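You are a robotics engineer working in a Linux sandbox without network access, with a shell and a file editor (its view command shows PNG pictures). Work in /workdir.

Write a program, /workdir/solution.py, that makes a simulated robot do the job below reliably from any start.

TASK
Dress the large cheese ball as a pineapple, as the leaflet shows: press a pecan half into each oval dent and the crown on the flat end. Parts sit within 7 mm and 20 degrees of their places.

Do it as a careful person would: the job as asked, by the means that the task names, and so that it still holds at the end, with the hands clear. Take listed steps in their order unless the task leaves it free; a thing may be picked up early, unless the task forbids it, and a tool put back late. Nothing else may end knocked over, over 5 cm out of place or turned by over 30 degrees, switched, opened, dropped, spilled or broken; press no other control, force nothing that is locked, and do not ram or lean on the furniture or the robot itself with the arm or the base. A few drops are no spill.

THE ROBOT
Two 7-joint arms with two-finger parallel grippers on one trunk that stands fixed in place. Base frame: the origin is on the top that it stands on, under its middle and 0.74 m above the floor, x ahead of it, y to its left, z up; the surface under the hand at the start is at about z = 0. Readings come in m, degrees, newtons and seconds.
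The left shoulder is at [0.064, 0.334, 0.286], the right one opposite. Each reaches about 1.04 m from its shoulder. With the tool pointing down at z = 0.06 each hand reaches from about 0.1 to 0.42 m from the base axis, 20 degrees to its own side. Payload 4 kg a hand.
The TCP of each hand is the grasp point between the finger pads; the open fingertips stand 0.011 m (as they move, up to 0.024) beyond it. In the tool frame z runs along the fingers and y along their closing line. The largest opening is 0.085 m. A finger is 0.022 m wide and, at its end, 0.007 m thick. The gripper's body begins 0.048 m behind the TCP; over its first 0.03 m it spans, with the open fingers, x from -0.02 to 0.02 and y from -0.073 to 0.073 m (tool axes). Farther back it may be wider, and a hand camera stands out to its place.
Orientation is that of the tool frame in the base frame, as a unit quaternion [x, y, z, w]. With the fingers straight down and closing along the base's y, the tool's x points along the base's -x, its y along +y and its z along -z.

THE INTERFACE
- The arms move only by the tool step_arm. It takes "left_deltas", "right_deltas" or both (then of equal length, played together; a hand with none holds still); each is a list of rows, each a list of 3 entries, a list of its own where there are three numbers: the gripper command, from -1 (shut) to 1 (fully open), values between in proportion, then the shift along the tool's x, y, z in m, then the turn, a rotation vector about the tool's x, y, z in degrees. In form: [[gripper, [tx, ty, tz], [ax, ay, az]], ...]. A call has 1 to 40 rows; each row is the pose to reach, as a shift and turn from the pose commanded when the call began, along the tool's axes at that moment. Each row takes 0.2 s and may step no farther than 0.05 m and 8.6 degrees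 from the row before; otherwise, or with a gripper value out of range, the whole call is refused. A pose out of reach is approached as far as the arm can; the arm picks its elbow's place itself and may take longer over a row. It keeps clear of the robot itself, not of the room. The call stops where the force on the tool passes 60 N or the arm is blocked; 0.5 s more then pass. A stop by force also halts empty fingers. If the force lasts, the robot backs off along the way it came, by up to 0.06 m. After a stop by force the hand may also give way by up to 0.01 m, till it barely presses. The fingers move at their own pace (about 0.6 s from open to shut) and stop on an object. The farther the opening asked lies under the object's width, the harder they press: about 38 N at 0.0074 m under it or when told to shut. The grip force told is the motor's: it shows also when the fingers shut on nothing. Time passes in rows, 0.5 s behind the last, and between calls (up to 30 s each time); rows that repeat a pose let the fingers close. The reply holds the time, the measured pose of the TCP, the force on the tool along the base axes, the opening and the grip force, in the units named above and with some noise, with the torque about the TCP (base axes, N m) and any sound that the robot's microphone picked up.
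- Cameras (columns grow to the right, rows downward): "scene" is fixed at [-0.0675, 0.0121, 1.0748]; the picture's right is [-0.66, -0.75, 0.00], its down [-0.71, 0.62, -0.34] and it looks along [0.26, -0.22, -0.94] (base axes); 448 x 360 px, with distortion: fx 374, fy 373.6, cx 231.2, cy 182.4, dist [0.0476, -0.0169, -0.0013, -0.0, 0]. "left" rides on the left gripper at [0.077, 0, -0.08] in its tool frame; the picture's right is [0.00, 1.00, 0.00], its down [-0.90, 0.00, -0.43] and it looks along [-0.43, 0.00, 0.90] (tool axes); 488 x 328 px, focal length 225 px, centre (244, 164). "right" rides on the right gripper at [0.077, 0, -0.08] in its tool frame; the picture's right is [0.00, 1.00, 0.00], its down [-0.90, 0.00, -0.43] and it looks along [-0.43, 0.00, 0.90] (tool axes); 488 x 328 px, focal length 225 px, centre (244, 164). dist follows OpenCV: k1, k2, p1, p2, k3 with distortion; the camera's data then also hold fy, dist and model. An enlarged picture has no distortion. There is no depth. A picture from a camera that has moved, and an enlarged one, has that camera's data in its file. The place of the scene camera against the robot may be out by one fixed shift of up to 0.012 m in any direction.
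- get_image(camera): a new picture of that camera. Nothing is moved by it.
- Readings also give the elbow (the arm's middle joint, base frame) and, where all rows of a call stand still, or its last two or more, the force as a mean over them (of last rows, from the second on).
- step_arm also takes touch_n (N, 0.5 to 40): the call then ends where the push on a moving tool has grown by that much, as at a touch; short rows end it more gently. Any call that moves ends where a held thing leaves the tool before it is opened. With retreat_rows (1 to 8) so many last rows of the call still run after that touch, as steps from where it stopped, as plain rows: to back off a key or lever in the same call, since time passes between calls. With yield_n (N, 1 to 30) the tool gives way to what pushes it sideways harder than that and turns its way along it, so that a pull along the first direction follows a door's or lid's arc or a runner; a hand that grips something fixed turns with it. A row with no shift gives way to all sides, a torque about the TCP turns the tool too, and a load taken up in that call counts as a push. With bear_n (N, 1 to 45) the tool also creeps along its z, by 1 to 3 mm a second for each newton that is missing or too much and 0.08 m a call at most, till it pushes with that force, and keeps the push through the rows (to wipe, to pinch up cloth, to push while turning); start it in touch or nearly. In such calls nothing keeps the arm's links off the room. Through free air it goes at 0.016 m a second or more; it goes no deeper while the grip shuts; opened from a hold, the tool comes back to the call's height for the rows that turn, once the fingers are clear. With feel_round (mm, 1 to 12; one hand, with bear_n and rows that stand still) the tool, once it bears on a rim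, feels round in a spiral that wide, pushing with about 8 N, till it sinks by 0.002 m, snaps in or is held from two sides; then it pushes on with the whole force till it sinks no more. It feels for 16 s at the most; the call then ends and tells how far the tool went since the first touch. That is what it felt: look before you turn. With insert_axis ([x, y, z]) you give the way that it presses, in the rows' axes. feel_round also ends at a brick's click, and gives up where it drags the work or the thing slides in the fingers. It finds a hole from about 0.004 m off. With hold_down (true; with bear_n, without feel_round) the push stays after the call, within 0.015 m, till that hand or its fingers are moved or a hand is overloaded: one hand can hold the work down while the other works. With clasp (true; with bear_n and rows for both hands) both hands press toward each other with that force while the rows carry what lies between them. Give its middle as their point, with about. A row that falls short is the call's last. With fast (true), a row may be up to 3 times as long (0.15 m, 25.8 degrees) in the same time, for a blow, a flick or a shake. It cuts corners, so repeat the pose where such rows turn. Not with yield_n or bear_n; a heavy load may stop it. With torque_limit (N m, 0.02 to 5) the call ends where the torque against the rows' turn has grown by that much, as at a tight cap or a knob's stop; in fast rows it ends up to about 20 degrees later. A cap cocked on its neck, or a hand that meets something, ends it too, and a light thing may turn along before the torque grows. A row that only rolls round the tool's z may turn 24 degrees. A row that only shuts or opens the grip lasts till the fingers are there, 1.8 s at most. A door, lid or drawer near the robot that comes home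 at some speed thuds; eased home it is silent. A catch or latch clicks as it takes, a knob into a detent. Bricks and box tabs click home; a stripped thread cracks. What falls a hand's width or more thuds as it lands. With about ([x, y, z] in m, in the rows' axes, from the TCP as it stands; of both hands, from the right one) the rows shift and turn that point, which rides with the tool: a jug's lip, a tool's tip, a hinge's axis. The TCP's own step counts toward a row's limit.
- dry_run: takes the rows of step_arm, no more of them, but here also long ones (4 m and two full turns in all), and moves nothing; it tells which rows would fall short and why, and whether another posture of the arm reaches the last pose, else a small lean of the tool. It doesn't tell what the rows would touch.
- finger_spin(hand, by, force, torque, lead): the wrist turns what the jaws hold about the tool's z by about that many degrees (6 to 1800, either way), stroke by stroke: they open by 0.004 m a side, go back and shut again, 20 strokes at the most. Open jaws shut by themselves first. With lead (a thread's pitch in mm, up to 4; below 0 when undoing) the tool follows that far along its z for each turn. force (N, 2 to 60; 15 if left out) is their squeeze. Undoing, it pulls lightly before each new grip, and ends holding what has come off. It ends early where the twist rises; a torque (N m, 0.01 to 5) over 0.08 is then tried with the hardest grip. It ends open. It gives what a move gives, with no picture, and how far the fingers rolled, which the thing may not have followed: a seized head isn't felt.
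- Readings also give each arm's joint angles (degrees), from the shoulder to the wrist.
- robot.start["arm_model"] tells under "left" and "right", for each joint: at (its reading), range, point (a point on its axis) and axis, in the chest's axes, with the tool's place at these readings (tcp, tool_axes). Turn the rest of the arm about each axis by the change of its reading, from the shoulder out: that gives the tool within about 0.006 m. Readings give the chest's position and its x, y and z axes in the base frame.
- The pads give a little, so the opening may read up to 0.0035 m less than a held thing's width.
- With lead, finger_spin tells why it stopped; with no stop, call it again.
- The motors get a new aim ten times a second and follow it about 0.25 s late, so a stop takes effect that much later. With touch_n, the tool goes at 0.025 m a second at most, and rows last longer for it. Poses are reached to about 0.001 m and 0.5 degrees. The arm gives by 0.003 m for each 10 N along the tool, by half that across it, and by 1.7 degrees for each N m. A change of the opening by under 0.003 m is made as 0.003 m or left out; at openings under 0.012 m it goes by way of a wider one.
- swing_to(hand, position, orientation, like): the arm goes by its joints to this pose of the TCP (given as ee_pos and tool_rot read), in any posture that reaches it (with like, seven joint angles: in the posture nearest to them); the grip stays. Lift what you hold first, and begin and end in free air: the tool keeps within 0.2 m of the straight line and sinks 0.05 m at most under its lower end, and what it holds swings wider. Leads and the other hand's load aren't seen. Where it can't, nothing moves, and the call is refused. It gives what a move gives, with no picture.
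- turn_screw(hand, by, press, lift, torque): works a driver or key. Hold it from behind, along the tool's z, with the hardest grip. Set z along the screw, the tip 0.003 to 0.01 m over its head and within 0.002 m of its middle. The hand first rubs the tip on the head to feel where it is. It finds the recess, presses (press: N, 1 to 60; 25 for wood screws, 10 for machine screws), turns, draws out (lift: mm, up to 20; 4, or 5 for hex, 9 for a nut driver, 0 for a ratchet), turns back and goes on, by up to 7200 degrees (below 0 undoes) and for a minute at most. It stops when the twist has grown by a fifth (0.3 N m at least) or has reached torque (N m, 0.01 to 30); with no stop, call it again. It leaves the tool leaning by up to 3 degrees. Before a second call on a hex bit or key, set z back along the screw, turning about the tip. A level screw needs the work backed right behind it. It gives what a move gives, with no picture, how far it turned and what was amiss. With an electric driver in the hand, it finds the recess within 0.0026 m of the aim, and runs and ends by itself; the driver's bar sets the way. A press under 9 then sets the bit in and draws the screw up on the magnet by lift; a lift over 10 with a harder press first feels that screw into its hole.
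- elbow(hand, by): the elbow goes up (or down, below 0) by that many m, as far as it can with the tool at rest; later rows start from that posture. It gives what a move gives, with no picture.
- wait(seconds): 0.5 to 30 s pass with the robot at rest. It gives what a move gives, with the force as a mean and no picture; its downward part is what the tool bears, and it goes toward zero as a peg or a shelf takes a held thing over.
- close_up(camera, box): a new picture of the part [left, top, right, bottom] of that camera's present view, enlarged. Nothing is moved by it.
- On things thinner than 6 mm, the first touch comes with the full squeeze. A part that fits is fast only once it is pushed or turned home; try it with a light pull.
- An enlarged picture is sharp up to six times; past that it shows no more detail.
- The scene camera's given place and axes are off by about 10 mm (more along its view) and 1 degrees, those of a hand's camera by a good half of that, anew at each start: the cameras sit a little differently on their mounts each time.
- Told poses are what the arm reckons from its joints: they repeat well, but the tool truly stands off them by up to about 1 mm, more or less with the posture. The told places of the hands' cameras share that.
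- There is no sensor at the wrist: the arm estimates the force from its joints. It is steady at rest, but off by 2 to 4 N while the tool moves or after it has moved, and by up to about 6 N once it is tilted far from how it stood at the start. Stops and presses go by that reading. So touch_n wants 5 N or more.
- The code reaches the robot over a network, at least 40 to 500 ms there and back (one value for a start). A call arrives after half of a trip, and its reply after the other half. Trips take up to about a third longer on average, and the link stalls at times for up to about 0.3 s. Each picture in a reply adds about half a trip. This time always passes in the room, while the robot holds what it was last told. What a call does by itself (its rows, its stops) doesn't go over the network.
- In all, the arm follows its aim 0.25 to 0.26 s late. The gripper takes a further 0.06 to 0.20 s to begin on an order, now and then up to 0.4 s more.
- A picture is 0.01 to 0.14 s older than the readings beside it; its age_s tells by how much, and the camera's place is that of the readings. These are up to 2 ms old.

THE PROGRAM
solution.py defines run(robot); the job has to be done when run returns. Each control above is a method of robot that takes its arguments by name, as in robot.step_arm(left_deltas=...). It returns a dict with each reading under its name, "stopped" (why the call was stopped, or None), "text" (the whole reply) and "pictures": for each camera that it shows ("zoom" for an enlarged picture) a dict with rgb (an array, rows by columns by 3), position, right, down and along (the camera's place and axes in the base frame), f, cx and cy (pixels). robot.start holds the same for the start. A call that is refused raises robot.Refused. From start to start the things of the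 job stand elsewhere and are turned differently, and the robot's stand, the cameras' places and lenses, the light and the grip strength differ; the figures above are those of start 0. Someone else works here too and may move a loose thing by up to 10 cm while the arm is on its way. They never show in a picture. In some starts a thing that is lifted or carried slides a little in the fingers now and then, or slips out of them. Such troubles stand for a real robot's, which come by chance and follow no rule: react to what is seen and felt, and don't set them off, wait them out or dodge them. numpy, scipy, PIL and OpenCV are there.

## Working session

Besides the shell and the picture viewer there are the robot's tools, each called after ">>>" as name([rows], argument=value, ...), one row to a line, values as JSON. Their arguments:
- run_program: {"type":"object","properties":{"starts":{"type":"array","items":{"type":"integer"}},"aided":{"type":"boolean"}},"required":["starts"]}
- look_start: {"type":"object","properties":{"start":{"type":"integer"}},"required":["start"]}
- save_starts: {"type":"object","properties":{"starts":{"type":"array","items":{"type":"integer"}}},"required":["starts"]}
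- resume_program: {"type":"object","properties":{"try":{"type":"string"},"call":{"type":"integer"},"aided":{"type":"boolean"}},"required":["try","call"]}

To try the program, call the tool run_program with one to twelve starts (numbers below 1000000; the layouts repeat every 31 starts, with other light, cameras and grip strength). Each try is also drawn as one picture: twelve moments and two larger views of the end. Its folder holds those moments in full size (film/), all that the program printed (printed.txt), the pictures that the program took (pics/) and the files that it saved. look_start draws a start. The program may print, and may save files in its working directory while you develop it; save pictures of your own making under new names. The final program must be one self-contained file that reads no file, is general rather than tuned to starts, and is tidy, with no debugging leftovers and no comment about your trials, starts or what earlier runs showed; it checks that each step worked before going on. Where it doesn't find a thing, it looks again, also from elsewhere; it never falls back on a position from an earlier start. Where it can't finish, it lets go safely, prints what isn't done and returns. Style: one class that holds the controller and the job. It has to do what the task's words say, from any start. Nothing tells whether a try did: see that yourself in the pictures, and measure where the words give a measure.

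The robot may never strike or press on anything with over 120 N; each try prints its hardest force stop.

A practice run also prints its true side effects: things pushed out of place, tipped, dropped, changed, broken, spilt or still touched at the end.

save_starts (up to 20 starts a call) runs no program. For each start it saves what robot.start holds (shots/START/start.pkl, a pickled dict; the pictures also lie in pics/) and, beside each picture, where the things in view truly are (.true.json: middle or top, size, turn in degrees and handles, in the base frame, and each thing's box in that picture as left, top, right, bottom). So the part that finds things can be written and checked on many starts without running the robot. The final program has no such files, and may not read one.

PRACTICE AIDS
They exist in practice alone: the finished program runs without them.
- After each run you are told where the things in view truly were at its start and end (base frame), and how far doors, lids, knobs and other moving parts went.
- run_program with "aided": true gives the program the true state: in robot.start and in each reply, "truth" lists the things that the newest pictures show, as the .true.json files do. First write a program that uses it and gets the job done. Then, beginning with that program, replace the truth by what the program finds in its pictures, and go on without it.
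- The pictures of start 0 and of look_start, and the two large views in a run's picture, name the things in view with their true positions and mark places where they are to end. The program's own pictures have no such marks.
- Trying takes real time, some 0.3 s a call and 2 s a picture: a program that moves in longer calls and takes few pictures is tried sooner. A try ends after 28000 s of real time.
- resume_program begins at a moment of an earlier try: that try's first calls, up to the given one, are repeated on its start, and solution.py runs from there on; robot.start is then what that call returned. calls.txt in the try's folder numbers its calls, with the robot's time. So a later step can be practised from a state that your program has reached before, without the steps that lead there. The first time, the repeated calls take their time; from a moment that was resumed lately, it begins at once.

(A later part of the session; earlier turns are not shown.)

```bash
cd /workdir; wc -l src/*.py; cat src/00_head.py src/05_init.py src/10_motion.py
```

```text
   102 src/00_head.py
    28 src/05_init.py
   502 src/10_motion.py
   125 src/20_views.py
   211 src/25_scene.py
    88 src/28_table.py
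   182 src/30_pecans.py
   226 src/40_handling.py
   391 src/50_job.py
     4 src/90_run.py
  1859 total
"""Dress the cheese ball as a pineapple: 14 pecan halves, row by row, then the crown.

Lengths are in metres. A pose is a pair (position, rotation matrix) in the base frame.
"""
from itertools import product

import cv2
import numpy as np
from scipy.ndimage import binary_fill_holes, distance_transform_edt, gaussian_filter, map_coordinates
from scipy.optimize import least_squares
from scipy.spatial.transform import Rotation

HANDS = ("left", "right")
OTHER = {"left": "right", "right": "left"}
UP = np.array([0.0, 0.0, 1.0])
DOWN = np.diag([-1.0, 1.0, -1.0])  # fingers straight down, closing along y

# The hand.
FULL_OPENING = 0.085
CAMERA_AT = np.array([0.077, 0.0, -0.08])
CAMERA_AXES = Rotation.from_matrix(np.array([[0, 1, 0], [-0.9, 0, -0.43], [-0.43, 0, 0.9]]).T).as_matrix()
AIM_OFF_FINGERS = 11  # degrees from the tool's z to the middle of the part of the picture that the fingers leave free
HAND_SPHERES = np.array([  # x, y, z, radius in the tool frame
    [0, 0, -0.078, 0.034], [0, 0.046, -0.088, 0.025], [0, -0.046, -0.088, 0.025],
    [0, 0, -0.128, 0.041], [0, 0, -0.165, 0.040], [0, 0, -0.205, 0.040], [0, 0, -0.250, 0.042],
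    [0.080, 0, -0.104, 0.026], [-0.041, 0, -0.113, 0.024],
    [0.055, 0.024, -0.164, 0.028], [0.055, -0.024, -0.164, 0.028]])

# The mast of the robot's head, as capsules: one end, other end, radius.
MAST = [((0, 0, 0), (0, 0, 0.05), 0.054), ((-0.125, 0, 0.103), (0.075, 0, 0.103), 0.031),
        ((0, 0, 0.11), (-0.16, 0, 0.80), 0.024), ((-0.16, -0.05, 0.95), (-0.16, 0.05, 0.95), 0.16)]

# The ball in the platter's frame (x towards the flat end), in the leaflet's order.
# Each dent: x, y, z in mm, then pitch and roll of its floor in degrees.
DENTS = [(-25.6, 0, 56.6, 1.6, 0), (-67.6, 0, 54.3, -8.7, 0),
         (16.4, 0, 51.8, 12.2, 0), (-109.7, 0, 43.4, -23.0, 0),
         (-46.6, 25.8, 52.8, -3.6, -17.0), (-46.6, -25.8, 52.8, -3.6, 17.0),
         (-4.6, 25.8, 51.5, 7.1, -17.2), (-4.6, -25.8, 51.5, 7.1, 17.2),
         (-88.5, 25.7, 46.2, -15.6, -19.5), (-88.5, -25.7, 46.2, -15.6, 19.5),
         (-25.6, 48.5, 42.6, 1.9, -36.3), (-25.6, -48.5, 42.6, 1.9, 36.3),
         (-67.4, 48.6, 39.6, -9.8, -38.8), (-67.4, -48.6, 39.6, -9.8, 38.8)]
STEEP = range(10, 14)  # a pecan slides out of these dents unless it sticks
DENT_RADII = (0.0165, 0.0100)
SEAT = (60.2, 0, 26.7, 60.0, 0)  # the round mark on the flat end
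BALL_TOP = (-37, 0, 56.6, 0, 0)
BALL_CENTRE = np.array([-0.032, 0.0, 0.012])
BALL_RADII = np.array([0.107, 0.068, 0.046])
PLATTER_RADII = np.array([0.18, 0.10])
# From the platter's rim outwards, and how low the fingers may go there.
PLATTER_PROFILE = (-0.02, -0.012, -0.004, 0.002, 0.003), (0.009, 0.0113, 0.0148, 0.0148, -0.0015)
BOARD_HEIGHT = 0.008

# Solids with oval sections: both radii, then rows of height and share of the radii.
# A pecan half has x along it and z out of its grooved dome.
PECAN = ((0.0153, 0.00905),
         np.array([[-0.0045, 0.96], [-0.002, 1], [0, 1], [0.0015, 0.96], [0.003, 0.79], [0.0045, 0.5]]))
# The crown without the tips of its leaves, from the middle of the tuft by which it is held.
CROWN = ((0.019, 0.019), np.array([[-0.06, 0.72], [-0.005, 1.15], [0.026, 0.6]]))
TUFT_RADIUS = 0.027
SLANTS = {0: 0, 15: 0.3, 30: 0.6, 45: 1, 60: 1.2, 75: 2, 90: 2.4, 102: 3}  # of the fingers to its axis, with their cost
CROWN_STEPS = np.r_[0.009, 0.006, 0.004, 0.003, np.arange(0.0024, -0.009, -0.0006)]
TIP_LIFT = 0.0032  # the fingertips stay this far above the base of a pecan that they hold
PECAN_STEPS = np.r_[0.007, 0.005, 0.0035, np.arange(0.0022, -0.004, -0.0007)]
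# Degrees by which the fingers may lean off a dent's normal, across and along it, with their cost.
LEANS = sorted((0.04 * across ** 2 + 0.1 * abs(along), across, along) for along in (0, 6, -6, 12, -12)
               for across in (0, 3, -3, 5, -5, 7, -7, 10, -10, 14, -14))
PITCHES = (0, 6, -6, 12, -12, 18, -18, 30, -30, 45, -45)  # by which they may lean to shift a pecan
FIRM, LIGHT = 0.0046, 0.0028  # how far under a thing's width the fingers are told to close
SPLAY = 0.002  # the fingertips stand about this much wider than the opening reads
FLIP = np.diag([1.0, -1.0, -1.0])

# The leaflet leans back from its front edge, at the far side of the table.
LEAFLET_WIDTH = 0.42
LEAFLET_LENGTH = 0.30
LEAFLET_LEAN = np.radians(28.3)
TABLE = np.array([[-0.64, -0.62], [0.19, 0.62]])  # two corners, in the leaflet's frame
FREE_ROOM = np.array([[-0.73, -0.69], [0.21, 0.95]])  # walls and furniture may stand beyond this
# Its three dark drawings of the platter: place across and up the sheet, both radii, slant in degrees.
LEAFLET_DRAWINGS = [(-0.1265, 0.0615, 0.069, 0.039, 0), (0.0255, 0.0685, 0.069, 0.029, 13),
                    (0.1515, 0.190, 0.045, 0.019, 14)]

# The map of the table.
CELL = 0.01
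GRID = np.moveaxis(np.mgrid[-0.3:1.0:CELL, -1.0:1.0:CELL, 0:1], 0, -1)[:, :, 0]

# Seconds after which the robot gives up.
TIME_FOR_PECANS = 3000
TIME_FOR_CROWN = 800
TIME_FOR_REPAIRS = 800
TIME_FOR_JOB = 5000

# What a pixel can show.
UNSEEN, ELSE, WOOD, WHITE, BLUE, CHEESE, NUT, GREEN = range(8)


class Setback(Exception):
    """A step could not be done as planned."""


class PineappleDresser:
    """Controls both arms and does the job."""


    def __init__(self, robot):
        self.robot = robot
        self.state = robot.start
        self.random = np.random.default_rng(1)
        self.chain = {hand: self.read_chain(hand) for hand in HANDS}
        self.aim = {hand: self.pose(hand) for hand in HANDS}
        self.opening = {hand: FULL_OPENING for hand in HANDS}
        self.mount_error = {camera: np.zeros(6) for camera in HANDS + ("scene",)}
        self.wood = {}  # each camera's colour of the table, as its white balance
        self.calibrated = False
        self.hands = HANDS  # those whose cameras can be trusted
        self.active = "left"  # the hand that is not parked
        self.held = None  # what the active hand holds, in which grip, and how often it may still go to the ball
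        self.refused = []  # postures that a swing could not pass
        self.leaflet = None  # pose of the middle of its front edge, x towards the wall
        self.platter = None  # pose of its middle on the table
        self.crown = None  # pose of the crown, unless it is held or lost
        self.pecans = []  # where loose pecans were last seen
        self.tried = []  # where a thing was to be taken or put down
        self.dropped = None  # where a thing last slipped out of the fingers
        self.ground = np.full(GRID.shape[:2], UNSEEN)  # what each cell of the table showed
        self.bare = np.zeros(GRID.shape[:2])  # how far round each cell the table is bare
        self.filled = set()  # the dents that hold a pecan
        self.crowned = False
        self.touched = False  # whether the crown was pressed on since the pecans were last checked
        self.deadline = TIME_FOR_PECANS

    # ------------------------------------------------------------------ geometry

    @staticmethod
    def turn(axes, degrees):
        return Rotation.from_euler(axes, degrees, degrees=True).as_matrix()

    @staticmethod
    def unit(v):
        return v / np.linalg.norm(v, axis=-1, keepdims=True)

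    @staticmethod
    def heading(v):
        return np.degrees(np.arctan2(v[1], v[0]))

    @staticmethod
    def angle(a, b):
        """Degrees between two unit vectors."""
        return np.degrees(np.arccos(np.clip(a @ b, -1, 1)))

    @staticmethod
    def twist(a, b):
        """Degrees between two orientations."""
        return np.degrees(np.arccos(np.clip(((a * b).sum() - 1) / 2, -1, 1)))

    @staticmethod
    def to_segment(points, a, b):
        a, along = np.asarray(a, float), np.subtract(b, a)
        share = np.clip((points - a) @ along / max(along @ along, 1e-12), 0, 1)
        return np.linalg.norm(points - a - share[..., None] * along, axis=-1)

    @staticmethod
    def tip_reach(opening):
        """How far the fingertips stand beyond the TCP at this opening."""
        return 0.0238 - 0.0571 * (1 - np.sqrt(1 - ((opening / 2 - 0.0046) / 0.0571) ** 2))

    @staticmethod
    def backed(pose, distance):
        """The pose drawn back along the fingers."""
        return pose[0] - distance * pose[1][:, 2], pose[1]

    @staticmethod
    def placed(frame, pose):
        """A pose given in this frame, in the frame's own surroundings."""
        return frame[0] + frame[1] @ pose[0], frame[1] @ pose[1]

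    @staticmethod
    def reach(solid, directions):
        """How far a solid reaches from its middle along each of these directions of its own frame."""
        radii, profile = solid
        wide = np.hypot(radii[0] * directions[..., 0], radii[1] * directions[..., 1])
        return (wide[..., None] * profile[:, 1] + directions[..., 2:] * profile[:, 0]).max(-1)

    @staticmethod
    def upright(axis):
        """An orientation with its z along this axis."""
        return Rotation.align_vectors([axis], [UP])[0].as_matrix()

    def leanings(self, degrees, count=8):
        """Orientations whose z leans this far from the vertical, to all sides."""
        return [self.turn("zyz", [-side, degrees, side]) for side in np.arange(count if degrees else 1) * 360 / count]

    def on_ball(self, place):
        """The pose of a dent or of the crown's seat, with z along its outward normal."""
        origin, axes = self.platter
        return origin + axes @ (np.array(place[:3]) / 1000), axes @ self.turn("yx", place[3:])

    # ------------------------------------------------------------------ kinematics

    def read_chain(self, hand):
        model, chest = self.robot.start["arm_model"][hand], np.array(self.robot.start["chest position"])
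        axis = self.unit(np.array(model["axis"]))
        skew = np.array([np.cross(np.eye(3), a) for a in axis])
        limits = np.radians(model["range"])
        limits[1, 0], limits[2] = -0.6, (-2.1, 2.1)  # the elbow stays up and in front, where swings keep to their plan
        limits[5, 0] = 0  # the wrist bends one way only, since a swing may not pass its straight position
        return {"at": np.radians(model["at"]), "limits": limits, "axis": axis,
                "skew": skew, "skew2": skew @ skew, "point": np.array(model["point"]) + chest,
                "tcp": np.array(model["tcp"]) + chest,
                "tool": Rotation.from_matrix(np.array(model["tool_axes"]).T).as_matrix()}

    def forward(self, hand, q):
        """TCP, tool axes, joint points and joint axes for each row of joint angles."""
        chain, q = self.chain[hand], np.atleast_2d(q)
        change = (q - chain["at"])[..., None, None]
        turns = np.eye(3) + np.sin(change) * chain["skew"] + (1 - np.cos(change)) * chain["skew2"]
        rot, shift = np.broadcast_to(np.eye(3), (len(q), 3, 3)), np.zeros((len(q), 3))
        points, axes = np.empty((len(q), 7, 3)), np.empty((len(q), 7, 3))
        for i in range(7):
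            points[:, i] = rot @ chain["point"][i] + shift
            axes[:, i] = rot @ chain["axis"][i]
            rot = rot @ turns[:, i]
            shift = points[:, i] - rot @ chain["point"][i]
        return rot @ chain["tcp"] + shift, rot @ chain["tool"], points, axes

    def inverse(self, hand, pose, q, steps):
        """Damped least squares from each row of q; also tells which rows reach the pose."""
        q = np.array(q, ndmin=2)
        for _ in range(steps):
            tcp, tool, points, axes = self.forward(hand, q)
            twist = Rotation.from_matrix(pose[1] @ tool.transpose(0, 2, 1)).as_rotvec()
            error = np.c_[pose[0] - tcp, 0.3 * twist]
            if np.abs(error).max() < 1e-4:
                break
            jac = np.concatenate([np.cross(axes, tcp[:, None] - points), 0.3 * axes], 2)
            gram = jac.transpose(0, 2, 1) @ jac + 1e-4 * np.eye(6)
            step = (jac @ np.linalg.solve(gram, error[..., None]))[..., 0]
            q += step * np.minimum(1, 0.4 / (np.abs(step).max(1) + 1e-9))[:, None]
        return q, np.linalg.norm(error, axis=1) < 1e-3

    def seeds(self, hand, pose):
        """Rough postures for a pose: the elbow swung about the shoulder-wrist line, the shoulder bent either way."""
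        chain = self.chain[hand]
        shoulder, wrist = chain["point"][1], pose[0] - 0.309 * pose[1][:, 2]
        span = np.linalg.norm(wrist - shoulder)
        if not 0.22 < span < 0.733:
            return np.empty((0, 7))
        line = (wrist - shoulder) / span
        along = (0.421 ** 2 - 0.314 ** 2 + span ** 2) / (2 * span)
        side = self.unit(np.cross(line, UP + [1e-3, 0, 0]))
        swivel = np.radians(np.arange(-88, 89, 11))[:, None]
        elbow = shoulder + along * line + np.sqrt(0.421 ** 2 - along ** 2) * (
            np.cos(swivel) * np.cross(side, line) + np.sin(swivel) * side)
        upper, fore = self.unit(elbow - shoulder), self.unit(wrist - elbow)
        upper, fore = np.tile(upper, (2, 1)), np.tile(fore, (2, 1))
        fingers = np.broadcast_to(pose[1][:, 2], upper.shape)
        q = np.zeros((len(upper), 7))
        links = (np.broadcast_to(UP, upper.shape), upper, fore, fingers)
        for k, sign in enumerate((np.repeat([[1], [-1]], len(swivel), 0), 1, 1)):
            axes = self.forward(hand, q)[3]
            q[:, 2 * k] = self.angle_about(axes[:, 2 * k + 1], sign * np.cross(links[k], links[k + 1]), axes[:, 2 * k])
            axes = self.forward(hand, q)[3]
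            q[:, 2 * k + 1] = self.angle_about(links[k], links[k + 1], axes[:, 2 * k + 1])
        _, tool, _, axes = self.forward(hand, q)
        q[:, 6] = self.angle_about(tool[:, :, 0], np.broadcast_to(pose[1][:, 0], upper.shape), axes[:, 6])
        return q

    @staticmethod
    def angle_about(a, b, axis):
        """Radians that turn a onto b about the axis, row by row."""
        flat = (a * b).sum(1) - (a * axis).sum(1) * (b * axis).sum(1)
        return np.arctan2((np.cross(a, b) * axis).sum(1), flat)

    def joint_room(self, hand, q):
        """Degrees to the nearest joint limit or, roughly, to a singular posture."""
        limits, (tcp, _, points, axes) = self.chain[hand]["limits"], self.forward(hand, q)
        jac = np.concatenate([np.cross(axes, tcp[:, None] - points), 0.3 * axes], 2)
        weakest = np.sqrt(np.abs(np.linalg.eigvalsh(jac.transpose(0, 2, 1) @ jac)[:, 0]))
        return np.minimum(np.degrees(np.minimum(q - limits[:, 0], limits[:, 1] - q)).min(-1), 400 * (weakest - 0.035))

    # ------------------------------------------------------------------ clearance

    def body(self, hand, q, opening):
        """The arm as spheres: 8 for the fingers and their load, then hand, wrist, forearm, elbow and upper arm."""
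        tcp, tool, points, axes = self.forward(hand, q)
< truncated lines 297-358 >
...point"][0, :2], 0.0]
        return np.minimum(self.to_segment(points, foot, foot + 0.25 * UP) - 0.052,
                          np.linalg.norm(points - shoulder, axis=-1) - 0.072)

    def clearance(self, hand, q, opening, working=False, beside=None):
        """The least gap around the arm. Working fingers may come close to the work.

        beside is the posture of the other arm; without it only that arm's column counts.
        """
        centres, radii = self.body(hand, q, opening)
        work = self.to_low_things(centres)
        if working:
            work[:, :8] = 1.0
        gap = np.minimum(np.minimum(work, self.to_fixtures(centres)), self.to_column(OTHER[hand], centres))
        gap[:, :-7] = np.minimum(gap[:, :-7], self.to_column(hand, centres[:, :-7]))
        folded = np.linalg.norm(centres[:, :21, None] - centres[:, None, -9:], axis=-1) - radii[-9:]
        gap[:, :21] = np.minimum(gap[:, :21], folded.min(-1))
        if beside is not None:
            others, sizes = self.body(OTHER[hand], beside, self.opening[OTHER[hand]])
            gap = np.minimum(gap, (np.linalg.norm(centres[:, :, None] - others, axis=-1) - sizes).min(-1) - 0.012)
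        return (gap - radii).min(1)

    # ------------------------------------------------------------------ planning

    def joints(self, hand):
        return np.radians(self.state[hand + "_joint angles"])

    @staticmethod
    def between(start, end, step=0.04, degrees=8.0):
        """Evenly spaced poses on the straight way from start to end."""
        twist = Rotation.from_matrix(start[1].T @ end[1]).as_rotvec()
        count = int(np.ceil(max(np.linalg.norm(end[0] - start[0]) / step,
                                np.degrees(np.linalg.norm(twist)) / degrees, 1e-6)))
        return [(start[0] + share * (end[0] - start[0]), start[1] @ Rotation.from_rotvec(share * twist).as_matrix())
                for share in np.arange(1, count + 1) / count]

    def follow(self, hand, q, poses, opening, beside=None):
        """Track straight moves through the poses from each posture; gives the least gap and joint room."""
        gap, room = np.ones(len(q)), np.full(len(q), 180.0)
        for start, end in zip(poses, poses[1:]):
            for pose in self.between(start, end, 0.035, 14.0):
                moved, reached = self.inverse(hand, pose, q, 5)
                smooth = reached & (np.abs(moved - q).max(1) < 0.6)
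                q = moved
                gap = np.minimum(gap, self.clearance(hand, q, opening, True, beside))
                room = np.minimum(room, np.where(smooth, self.joint_room(hand, q), -1))
        return gap, room

    def plan(self, hand, poses, opening=None, start=None):
        """The best posture at poses[0] from which straight moves lead through the rest.

        Gives a dict with the hand, the poses, the posture and its cost, or None.
        """
        opening = self.opening[hand] if opening is None else opening
        start = self.joints(hand) if start is None else start
        seeds = self.seeds(hand, poses[0])
        if not len(seeds):
            return None
        seeds = seeds[self.joint_room(hand, seeds) > 0]
        q, reached = self.inverse(hand, poses[0], np.r_[[start], seeds], 12)
        q = q[reached & (self.joint_room(hand, q) > 9)]
        if len(q):
            gap = self.clearance(hand, q, opening)
            q, gap = q[gap > 0.008], gap[gap > 0.008]
        if not len(q):
            return None
        later_gap, room = self.follow(hand, q, poses, opening)
        gap, room = np.minimum(gap, later_gap), np.minimum(room, self.joint_room(hand, q))
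        change = np.abs(q - start) * [1, 1, 1, 1, 0.8, 0.8, 0.6]
        cost = (change.max(1) + 0.2 * change.sum(1) + 4 * (0.71 - self.forward(hand, q)[2][:, 3, 2])
                + 100 * np.maximum(0, 0.02 - gap) + 0.15 * np.maximum(0, 16 - room) + 0.7 * (q[:, 1] < 0)
                + 3 * self.refusals_near(q, 0.25))
        cost[(gap < 0.004) | (room < 5)] = np.inf
        best = cost.argmin()
        if np.isinf(cost[best]):
            return None
        return {"hand": hand, "poses": poses, "q": q[best], "cost": cost[best], "gap": gap[best]}

    def refusals_near(self, q, radians):
        return (np.abs(q[:, None] - np.reshape(self.refused, (-1, 7))).max(-1) < radians).sum(1)

    @staticmethod
    def cheapest(plans):
        return min((plan for plan in plans if plan), key=lambda plan: plan["cost"], default=None)

    def route(self, hand, goal):
        """Joint waypoints from the present posture to the goal (RRT-connect with shortcuts), or None."""
        start, beside, opening = self.joints(hand), self.joints(OTHER[hand]), self.opening[hand]
        ends = np.array([start, goal])
        end_gaps, end_rooms = self.clearance(hand, ends, opening, beside=beside), self.joint_room(hand, ends)
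        highest = max(-0.35, self.forward(hand, ends)[1][:, 2, 2].max() + 0.1)  # the fingers keep pointing down

        def free_part(a, b):
            q = np.linspace(a, b, int(np.abs(b - a).max() / 0.035) + 2)
            away = np.abs(q[:, None] - ends).max(-1)
            gap = np.minimum(0.028, (end_gaps - 0.002 + 0.05 * away).min(1))
            room = np.minimum(3, (end_rooms - 4 + 5 * away).min(1))
            blocked = np.flatnonzero((self.clearance(hand, q, opening, beside=beside) < gap)
                                     | (self.joint_room(hand, q) < room) | (self.forward(hand, q)[1][:, 2, 2] > highest)
                                     | (self.refusals_near(q, 0.12) > 0) & (away.min(1) > 0.2))
            return (b, True) if not len(blocked) else (q[max(blocked[0] - 2, 0)], False)

        if free_part(start, goal)[1]:
            return [goal]
        limits = self.chain[hand]["limits"] + [0.2, -0.2]
        trees = [[(start, None)], [(goal, None)]]
        for attempt in range(1500):
            spread = 0.25 + attempt / 300
            target = start + self.random.uniform() * (goal - start) + self.random.normal(0, spread, 7)
            target = np.clip(target, limits[:, 0], limits[:, 1])
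            for tree in trees if attempt % 2 else trees[::-1]:
                nearest = min(tree, key=lambda node: np.abs(node[0] - target).sum())
                target, joined = free_part(nearest[0], target)
                tree.append((target, nearest))
            if joined:
                break
        else:
            return None
        halves = [[], []]
        for half, tree in zip(halves, trees):
            node = tree[-1]
            while node:
                half.append(node[0])
                node = node[1]
        path = halves[0][::-1] + halves[1][1:]
        path = [a + share * (b - a) for a, b in zip(path, path[1:]) for share in (0, 1 / 3, 2 / 3)] + [goal]
        waypoints, here = [], 0
        while here < len(path) - 1:
            here = next(k for k in range(len(path) - 1, here, -1)
                        if k == here + 1 or free_part(path[here], path[k])[1])
            waypoints.append(path[here])
        return waypoints

    def hops(self, hand, a, b):
        """Split a joint move into hops in which the tool stays near a straight line."""
        tcp = self.forward(hand, np.linspace(a, b, 12))[0]
        sag = min(tcp[0, 2], tcp[-1, 2]) - tcp[:, 2].min()
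        if np.abs(b - a).max() < 1.6 and sag < 0.025 and self.to_segment(tcp, tcp[0], tcp[-1]).max() < 0.1:
            return [b]
        return self.hops(hand, a, (a + b) / 2) + self.hops(hand, (a + b) / 2, b)

    # ------------------------------------------------------------------ moving

    def pose(self, hand):
        return (np.array(self.state[hand + "_ee_pos"]),
                Rotation.from_quat(self.state[hand + "_tool_rot"]).as_matrix())

    def swing(self, hand, pose, q):
        try:
            self.state = self.robot.swing_to(hand=hand, position=pose[0].tolist(), like=np.degrees(q).tolist(),
                                             orientation=Rotation.from_matrix(pose[1]).as_quat().tolist())
        except self.robot.Refused as refusal:
            self.refused += [q, (q + self.joints(hand)) / 2]
            raise Setback(f"swing refused: {refusal}") from refusal
        self.aim[hand] = pose
        self.check_arrival(hand, 0.004)
        if np.abs(self.joints(hand) - q).max() > 0.6:
            raise Setback(f"the {hand} arm took another posture")

    def is_holding(self, hand):
        return self.state[hand + "_grip_width"] > self.opening[hand] + 0.0009

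    def check_arrival(self, hand, within):
        position, axes = self.pose(hand)
        if self.held and not self.is_holding(self.held["hand"]):
            self.held, self.dropped, self.aim[hand] = None, self.pose(self.active)[0] * [1, 1, 0], (position, axes)
            self.map_ground(self.dropped, 0.2, UNSEEN)
            raise Setback("it slipped out of the fingers")
        off = np.linalg.norm(position - self.aim[hand][0])
        if self.state["stopped"] or off > within or self.twist(axes, self.aim[hand][1]) > 3.5:
            self.aim[hand] = position, axes
            raise Setback(f"the {hand} hand did not arrive: {self.state['stopped'] or 'it fell short'}")

    def go(self, plan):
        """Bring the arm to the first pose of a plan, with the other arm out of its way."""
        hand, goal = plan["hand"], plan["q"]
        gap = self.least_gap(plan, self.joints(OTHER[hand]))
        if self.active == OTHER[hand] or gap < 0.025 and gap < self.least_gap(plan) - 0.004:
            self.park(OTHER[hand], plan)
        self.active = hand
        waypoints = self.route(hand, goal)
        if waypoints is None:
            self.park(OTHER[hand], plan)
            waypoints = self.route(hand, goal)
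        self.travel(hand, waypoints, plan["poses"][0])

    def travel(self, hand, waypoints, pose):
        if waypoints is None:
            raise Setback(f"no free way for the {hand} arm")
        path = [self.joints(hand)] + waypoints
        hops = [q for a, b in zip(path, path[1:]) for q in self.hops(hand, a, b)]
        for q in hops[:-1]:
            tcp, tool = self.forward(hand, q)[:2]
            self.swing(hand, (tcp[0], tool[0]), q)
        self.swing(hand, pose, hops[-1])

    def least_gap(self, plan, beside=None):
        """The least gap all through a plan, with the other arm in the posture beside."""
        hand, q, opening = plan["hand"], plan["q"][None], self.opening[plan["hand"]]
        return min(self.clearance(hand, q, opening, True, beside)[0],
                   self.follow(hand, q, plan["poses"], opening, beside)[0][0])

    def park(self, hand, wanted=None):
        """Fold the arm up beside its column, where it leaves room for the other arm's plan."""
        side, shoulder = (1 if hand == "left" else -1), self.chain[hand]["point"][1]
        plans = []
        for bearing, penalty in ((75, 0), (105, 0.5), (45, 1), (135, 2), (10, 3), (-25, 4)):
            outward = self.turn("z", side * bearing)
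            position = shoulder + outward @ [0.28, 0, 0.07]
            plan = self.cheapest(self.plan(hand, [(position, outward @ self.turn("z", roll) @ DOWN)])
                                 for roll in (0, 90, -90, 180))
            if plan and plan["gap"] > 0.03:
                gap = self.least_gap(wanted, plan["q"]) if wanted else 1
                if gap > 0.003:
                    plans.append(dict(plan, cost=plan["cost"] + 1.5 * penalty + 1000 * max(0, 0.025 - gap)))
        for plan in sorted(plans, key=lambda plan: plan["cost"]):
            waypoints = self.route(hand, plan["q"])
            if waypoints:
                return self.travel(hand, waypoints, plan["poses"][0])
        raise Setback(f"nowhere to park the {hand} arm")

    def glide(self, hand, *poses, opening=None, step=0.03, rest=1, within=0.003, **options):
        """Move straight through the poses, then rest for some rows; without poses only the fingers move."""
        if opening is not None:
            self.opening[hand] = opening
        start = self.aim[hand]
        path = [p for a, b in zip((start,) + poses, poses) for p in self.between(a, b, step)]
        path += [poses[-1] if poses else start] * rest
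        command = 2 * self.opening[hand] / FULL_OPENING - 1
        for first in range(0, len(path), 40):
            origin, axes = self.aim[hand]
            part = path[first:first + 40]
            rows = [[command, (axes.T @ (position - origin)).tolist(),
                     Rotation.from_matrix(axes.T @ tool).as_rotvec(degrees=True).tolist()] for position, tool in part]
            try:
                self.state = self.robot.step_arm(**{hand + "_deltas": rows}, **options)
            except self.robot.Refused as refusal:
                raise Setback(f"move refused: {refusal}") from refusal
            self.aim[hand] = part[-1]
            self.check_arrival(hand, within)

    def set_opening(self, hand, opening):
        if abs(opening - self.opening[hand]) > 1e-4:
            self.glide(hand, opening=opening, rest=4, within=0.012)
        return self.state[hand + "_grip_width"]

    def grasp(self, hand, grip):
        """Close the fingers no harder than needed: a hard grip squashes a pecan, and jolts the ball in pressing."""
        for opening in grip["width"] - grip["squeeze"] - 0.0009 * np.arange(5):
            if self.opening[hand] < opening + 0.0035:
                self.set_opening(hand, opening + 0.0055)
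            if self.set_opening(hand, opening) > opening + 0.0012 and self.state[hand + "_grip_force"] > 4.2:
                return
        raise Setback("the fingers closed on nothing")

    def feel_to(self, hand, pose):
        """Move slowly to the pose; tells whether the hand got there without meeting anything."""
        held = self.held
        try:
            self.glide(hand, pose, touch_n=10)
        except Setback:
            if held is not self.held:
                raise
            return False
        return True

    def press(self, hand, pose, normal, heights, force, lag=0.006):
        """Step down through these heights over the pose till the push has grown by force or the hand lags behind.

        Tells whether that happened. Well above the pose it takes a clearer push, since the reading wanders.
        """
        pushes = []
        for height in heights:
            self.glide(hand, (pose[0] + height * normal, pose[1]), rest=3, within=0.012)
            pushes.append(normal @ self.state[hand + "_contact_force"])
            if (pushes[-1] - np.median(pushes) > force + 1500 * max(0, height - 0.0015)
                    or (self.pose(hand)[0] - self.aim[hand][0]) @ normal > lag):
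                return True
        return False

    def withdraw(self, hand, *poses):
        """Back away from the work through the poses, also where such a move is stopped once."""
        for pose in poses:
            try:
                self.glide(hand, pose, within=0.012)
            except Setback:
                self.glide(hand, pose, within=0.012)
```

```bash
cd /workdir; cat src/40_handling.py
```

```text
    # ------------------------------------------------------------------ taking and putting down

    def pecan_grip(self, yaw, pitch=0, slide=0.0, gap=0.006, side=np.eye(3), lift=0.0):
        """A grip on a pecan: the fingers turned by yaw from across it, leaning by pitch, slid sideways and lifted.

        Gives the tool's pose in the pecan's frame, and over the spot on which the pecan is put down again.
        """
        width = 2 * self.reach(PECAN, self.turn("z", yaw)[:, 1])
        axes, lower = self.turn("y", pitch) @ DOWN, np.copysign(1, pitch)
        corner = [lower * np.interp(abs(pitch), (0, 15, 30, 45, 65), (11, 4.5, 1.5, 0, -2)) / 1000 + slide, 0,
                  (0.0016 if pitch else TIP_LIFT) + lift - 0.0045]
        tcp = corner + lower * 0.011 * axes[:, 0] - self.tip_reach(width) * axes[:, 2]
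        pose = self.placed((np.zeros(3), self.turn("z", yaw)), (tcp, axes))
        cost = (np.interp(abs((yaw + 90) % 180 - 90), (0, 20, 40, 90), (0, 1, 3, 1.5)) + abs(pitch) / 15
                + 200 * abs(slide) + 300 * (0.006 - gap) + 400 * abs(lift))
        return {"pose": self.placed((np.zeros(3), side), pose), "rest": (pose[0] + 0.0055 * UP, pose[1]),
                "width": width, "squeeze": FIRM, "gap": gap, "cost": cost}

    def plain_grips(self, leaning, gaps=(0.006,)):
        """The grips in which a pecan can be pressed into a dent, with the fingers turned about their ends by leaning."""
        ends, grips = (TIP_LIFT - 0.0045) * UP, []
        raised = ends + np.abs(leaning[2, :2]) @ [0.0055, 0.0045] * UP
        for yaw, gap in product((0, 180), gaps):
            grip = self.pecan_grip(0, gap=gap)
            tcp, axes = self.placed((raised, self.turn("z", yaw) @ leaning), (grip["pose"][0] - ends, grip["pose"][1]))
            grips.append(dict(grip, pose=(tcp, axes), rest=(tcp + 0.0055 * UP, axes), leaning=leaning))
        return grips

    def shifting_grips(self, pose):
        """Grips on a pecan that lies anyhow, with the fingertips as low as its surroundings allow."""
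        place, turned = pose
        level = self.upright(self.outward(place) if self.lies_on_ball(place) else UP)
        level = level @ self.turn("z", self.heading(turned[:, 0] @ level))
        skin = np.concatenate([self.oval(np.multiply(PECAN[0], share), 48) + z * UP for z, share in PECAN[1]])
        skin, up, grips = skin @ turned.T, level[:, 2], []
        bottom = (skin @ up).min()
        for yaw, pitch, gap in product(range(0, 180, 10), PITCHES, (0.006, 0.003)):
            bearing = level @ self.turn("z", yaw)
            axes = bearing @ self.turn("y", pitch) @ DOWN
            across = skin @ axes[:, 1]
            flanks = skin[across > across.max() - 0.0007], skin[across < across.min() + 0.0007]
            skew = self.angle(self.unit(flanks[0].mean(0) - flanks[1].mean(0)), axes[:, 1])
            width, reach = np.ptp(across), self.tip_reach(np.ptp(across))
            middle = (across.max() - width / 2) * axes[:, 1] - reach * axes[:, 2]
            closed, opened = (self.finger_room((middle, axes), width, room) for room in (0, gap))
            least = bottom + np.interp(abs(pitch), (0, 12), (TIP_LIFT, 0.0016)) - (closed @ up).min()
            for slide in np.arange(-6, 7)[:, None] * 0.0015 * bearing[:, 0]:
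                points = place + slide + np.r_[closed, opened]
                tcp = middle + slide + max(least, (self.lowest(points) - points[:, 2]).max() + 1e-5) * up
                on_pads = [(flank - tcp) @ axes for flank in flanks]
                hold = min(np.minimum(0.011 - np.abs(p[:, 0]), 2 * (reach - p[:, 2])).max() for p in on_pads)
                cost = (50 * (width - 0.018) + skew / 10 + abs(pitch) / 20 + 300 * (0.006 - gap)
                        + 500 * max(0, 0.006 - hold) + 50 * np.linalg.norm(slide))
                for tool in (axes, axes @ self.turn("z", 180)) if hold > 0.002 else ():
                    grips.append({"pose": (tcp @ turned, turned.T @ tool), "width": width, "squeeze": FIRM,
                                  "rest": (tcp @ level + (0.001 - bottom) * UP, level.T @ tool), "gap": gap,
                                  "cost": cost})
        return grips

    def flipping_grips(self):
        """Taken from low on one side and let go from low on the other, a pecan tips over onto its base."""
        rest = np.array([-0.02, 0, 0.027]), self.turn("y", -50) @ DOWN
        return [dict(self.pecan_grip(yaw, 65, side=FLIP), rest=rest) for yaw in (0, 180)]

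    def edge_grips(self, pose):
        """A pecan that stands on its edge is taken by its ends and let go leaning, so that it falls onto its base."""
        way, grips = np.sign(pose[1][2, 1]), []
        for yaw, slide, gap, lift in product((90, 270), (0, 0.007, -0.007), (0.006, 0.003), (-0.004, 0)):
            grip = self.pecan_grip(yaw, 0, slide, gap, self.turn("x", -90 * way), lift)
            leaning = (0.014 + abs(slide)) * UP, self.turn("x", 35 * way)
            grips.append(dict(grip, rest=self.placed(leaning, grip["pose"])))
        return [grip for grip in grips if grip["rest"][1][2, 0] > 0]  # with the camera on the upper side

    def crown_grip(self, roll, slant, side):
        """The tool's pose in the crown's frame, with the fingertips just past the middle of the tuft."""
        return self.backed((np.zeros(3), self.turn("zyz", [roll, slant, side]) @ DOWN), 0.007)

    def crown_grips(self, pose):
        """Grips on the crown's tuft, the fingers slanted to its axis and closing about level.

        Where the slant allows it, the crown is put down standing.
        """
        grips = []
        for slant, cost in SLANTS.items():
            resting = (0.059 * UP, np.eye(3)) if slant <= 60 else ((TUFT_RADIUS + 0.003) * UP, pose[1])
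            for side in range(0, 360, 30 if pose[1][2, 2] > 0.9 else 10):
                for roll in (0, 180):
                    grip = self.crown_grip(roll, slant, side)
                    closing, pointing = (pose[1] @ grip[1])[2, 1:]
                    if abs(closing) < 0.1 and pointing < -0.45:
                        grips.append({"pose": grip, "rest": self.placed(resting, grip), "width": 2 * TUFT_RADIUS,
                                      "squeeze": 0.0028, "gap": 0.012, "cost": cost, "slant": slant, "roll": roll})
        return grips

    def finger_room(self, tool, width, gap):
        """Points all through the room that the ends of the fingers need to close on a thing of this width."""
        half = width / 2 + gap
        local = np.stack(np.meshgrid(np.linspace(-0.011, 0.011, 5), np.outer([1, -1], [half, half + 0.007]),
                                     self.tip_reach(width) - np.array([0, 0.005, 0.012, 0.025])), -1)
        return (tool[0] + local.reshape(-1, 1, 3) @ tool[1].T + self.oval(min(0.4 * gap, 0.003), 6)).reshape(-1, 3)

    def lowest(self, points):
        """How low the fingers may go at these points, over the table or the platter with its raised rim."""
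        return np.interp(self.to_platter_rim(points), *PLATTER_PROFILE)

    def over_platter(self, points):
        return (points[:, 2] > self.lowest(points)).all()

    def fingers_fit(self, tool, grip, thing):
        """Whether the views show that all the room which the fingers need round the thing is empty."""
        place, points = thing["pose"][0], self.finger_room(tool, grip["width"], grip["gap"])
        margin = -0.004 if self.lies_on_ball(place) else 0.003
        closed = self.finger_room(tool, grip["width"], 0)
        if not self.over_platter(np.r_[points, closed]) or self.to_ball(points).min() < margin:
            return False
        if thing["solid"] is CROWN:
            return True
        knuckles = np.array(list(product((-0.02, 0.02), np.linspace(-1, 1, 5) * (grip["width"] / 2 + 0.015), [-0.02])))
        if self.to_ball(tool[0] + knuckles @ tool[1].T, 0.007).min() < 0.003:  # they would brush the seated pecans
            return False
        empty, raised = points[:, 2] > place[2] + 0.018, points[:, 2] > BOARD_HEIGHT + 0.0008
        for view in thing["views"]:
            kinds = self.sample(view, view["kinds"], points)
            empty |= np.isin(kinds, (WOOD, CHEESE)) | raised & ~np.isin(kinds, (UNSEEN, NUT))
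        return empty.all() and self.to_crown(points).min() > -0.002

    def way_to(self, tool, solid=PECAN):
        """From hovering over a grip down into it."""
        size = 1 if solid is PECAN else 1.4
        return [(self.backed(tool, 0.035 * size)[0] + 0.03 * size * UP, tool[1]), self.backed(tool, 0.02 * size), tool]

    def taking_plan(self, thing, grips):
        """The best plan to take the thing by one of the grips; a grip may name its hand and what it costs later on."""
        plans = []
        for grip in sorted(grips, key=lambda grip: grip["cost"]):
            if plans and grip["cost"] > plans[0]["grip"]["cost"] + 1.1:
                break
            tool = self.placed(thing["pose"], grip["pose"])
            if "views" in thing and not self.fingers_fit(tool, grip, thing):
                continue
            for hand in [grip["hand"]] if "hand" in grip else self.hands:
                plan = self.plan(hand, self.way_to(tool, thing["solid"]), grip["width"] + 2 * grip["gap"])
                if plan:
                    cost = plan["cost"] + 2 * grip["cost"] + grip.get("later", 0) + 1.5 * (hand != self.active)
                    plans.append(dict(plan, grip=grip, cost=cost))
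        return self.cheapest(plans)

    def confirm(self, hand, thing):
        """Make sure from hovering that the thing still lies there; gives its pose, measured more closely."""
        place, axes = thing["pose"]
        if thing["solid"] is PECAN:
            sighting = self.sight(self.photo(hand, place, 0.028), PECAN, place, 0.014)
            if sighting and np.linalg.norm(np.cross(sighting["ray"], place - sighting["eye"])) < 0.003:
                closer, turned = self.fit_thing(PECAN, thing["sightings"] + [sighting])["pose"]
                turned = turned @ self.turn("z", 180 * (turned[:, 0] @ axes[:, 0] < 0))
                return (closer, turned) if self.twist(turned, axes) < 12 else (place, axes)
        view = self.photo(hand)
        if thing["solid"] is CROWN and self.crown_shows(view) > 0.7:
            return place, axes
        self.take_note(view)
        raise Setback("it is not under the hand")

    def take(self, plan, thing, for_ball=False):
        """Hover, make sure that the thing still lies there, close the fingers on it and lift it."""
        hand, grip, solid = plan["hand"], plan["grip"], thing["solid"]
        self.set_opening(hand, grip["width"] + 2 * grip["gap"] - SPLAY)
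        self.go(plan)
        pose = self.confirm(hand, thing)
        hover, above, tool = self.way_to(self.placed(pose, grip["pose"]), solid)
        self.glide(hand, above)
        if not self.feel_to(hand, tool):
            raise Setback("the fingers met something")
        self.grasp(hand, grip)
        self.held = {"hand": hand, "grip": grip, "solid": solid, "tries": 3 * for_ball}
        if solid is PECAN:
            self.forget_pecan(pose[0])
        else:
            self.crown = None
        self.glide(hand, above, hover, within=0.006)

    def holds(self, solid):
        """Whether the hand holds such a thing, ready for the ball; any other is put down."""
        if self.held and (self.held["solid"] is not solid or not self.held["tries"]):
            self.put_down()
        if self.held:
            self.held["tries"] -= 1
        return bool(self.held)

    def putting_plan(self, room, usable):
        """A plan to put the held thing down where there is this much room and the spot is usable, or None."""
        hand, grip = self.held["hand"], self.held["grip"]
        for place in self.bare_spots(room)[:60]:
            plans = []
            for spot in [(place, self.turn("z", yaw)) for yaw in range(0, 360, 45)]:
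                poses = self.way_to(self.placed(spot, grip["rest"]), self.held["solid"])
                plan = self.plan(hand, poses, grip["width"] + 0.012)
                if plan:
                    plans.append(dict(plan, spot=spot))
            for plan in sorted(plans, key=lambda plan: plan["cost"]):
                if usable(plan["spot"]):
                    return plan
        return None

    def put_down(self, usable=lambda spot: True):
        """Lay the held thing on a bare spot, one that is usable if there is any."""
        hand, grip, solid = self.held["hand"], self.held["grip"], self.held["solid"]
        plan = (self.putting_plan(0.065, usable) or self.putting_plan(0.04, usable)
                or self.putting_plan(0.03, lambda spot: True))
        if not plan:
            self.look_further()
            raise Setback("there is no bare spot within reach")
        (hover, above, tool), place = plan["poses"], plan["spot"][0]
        self.tried.append(place)
        self.go(plan)
        self.glide(hand, above)
        self.feel_to(hand, tool)
        self.tried.pop()
        self.held = None
        self.map_ground(place, 0.015, ELSE)
        if solid is PECAN:
            self.pecans.append(place + 0.006 * UP)
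        else:
            self.crown = place + 0.06 * UP, np.eye(3)
        self.set_opening(hand, grip["width"] + (0.006 if solid is PECAN else 0.02))
        self.withdraw(hand, above, hover)
```

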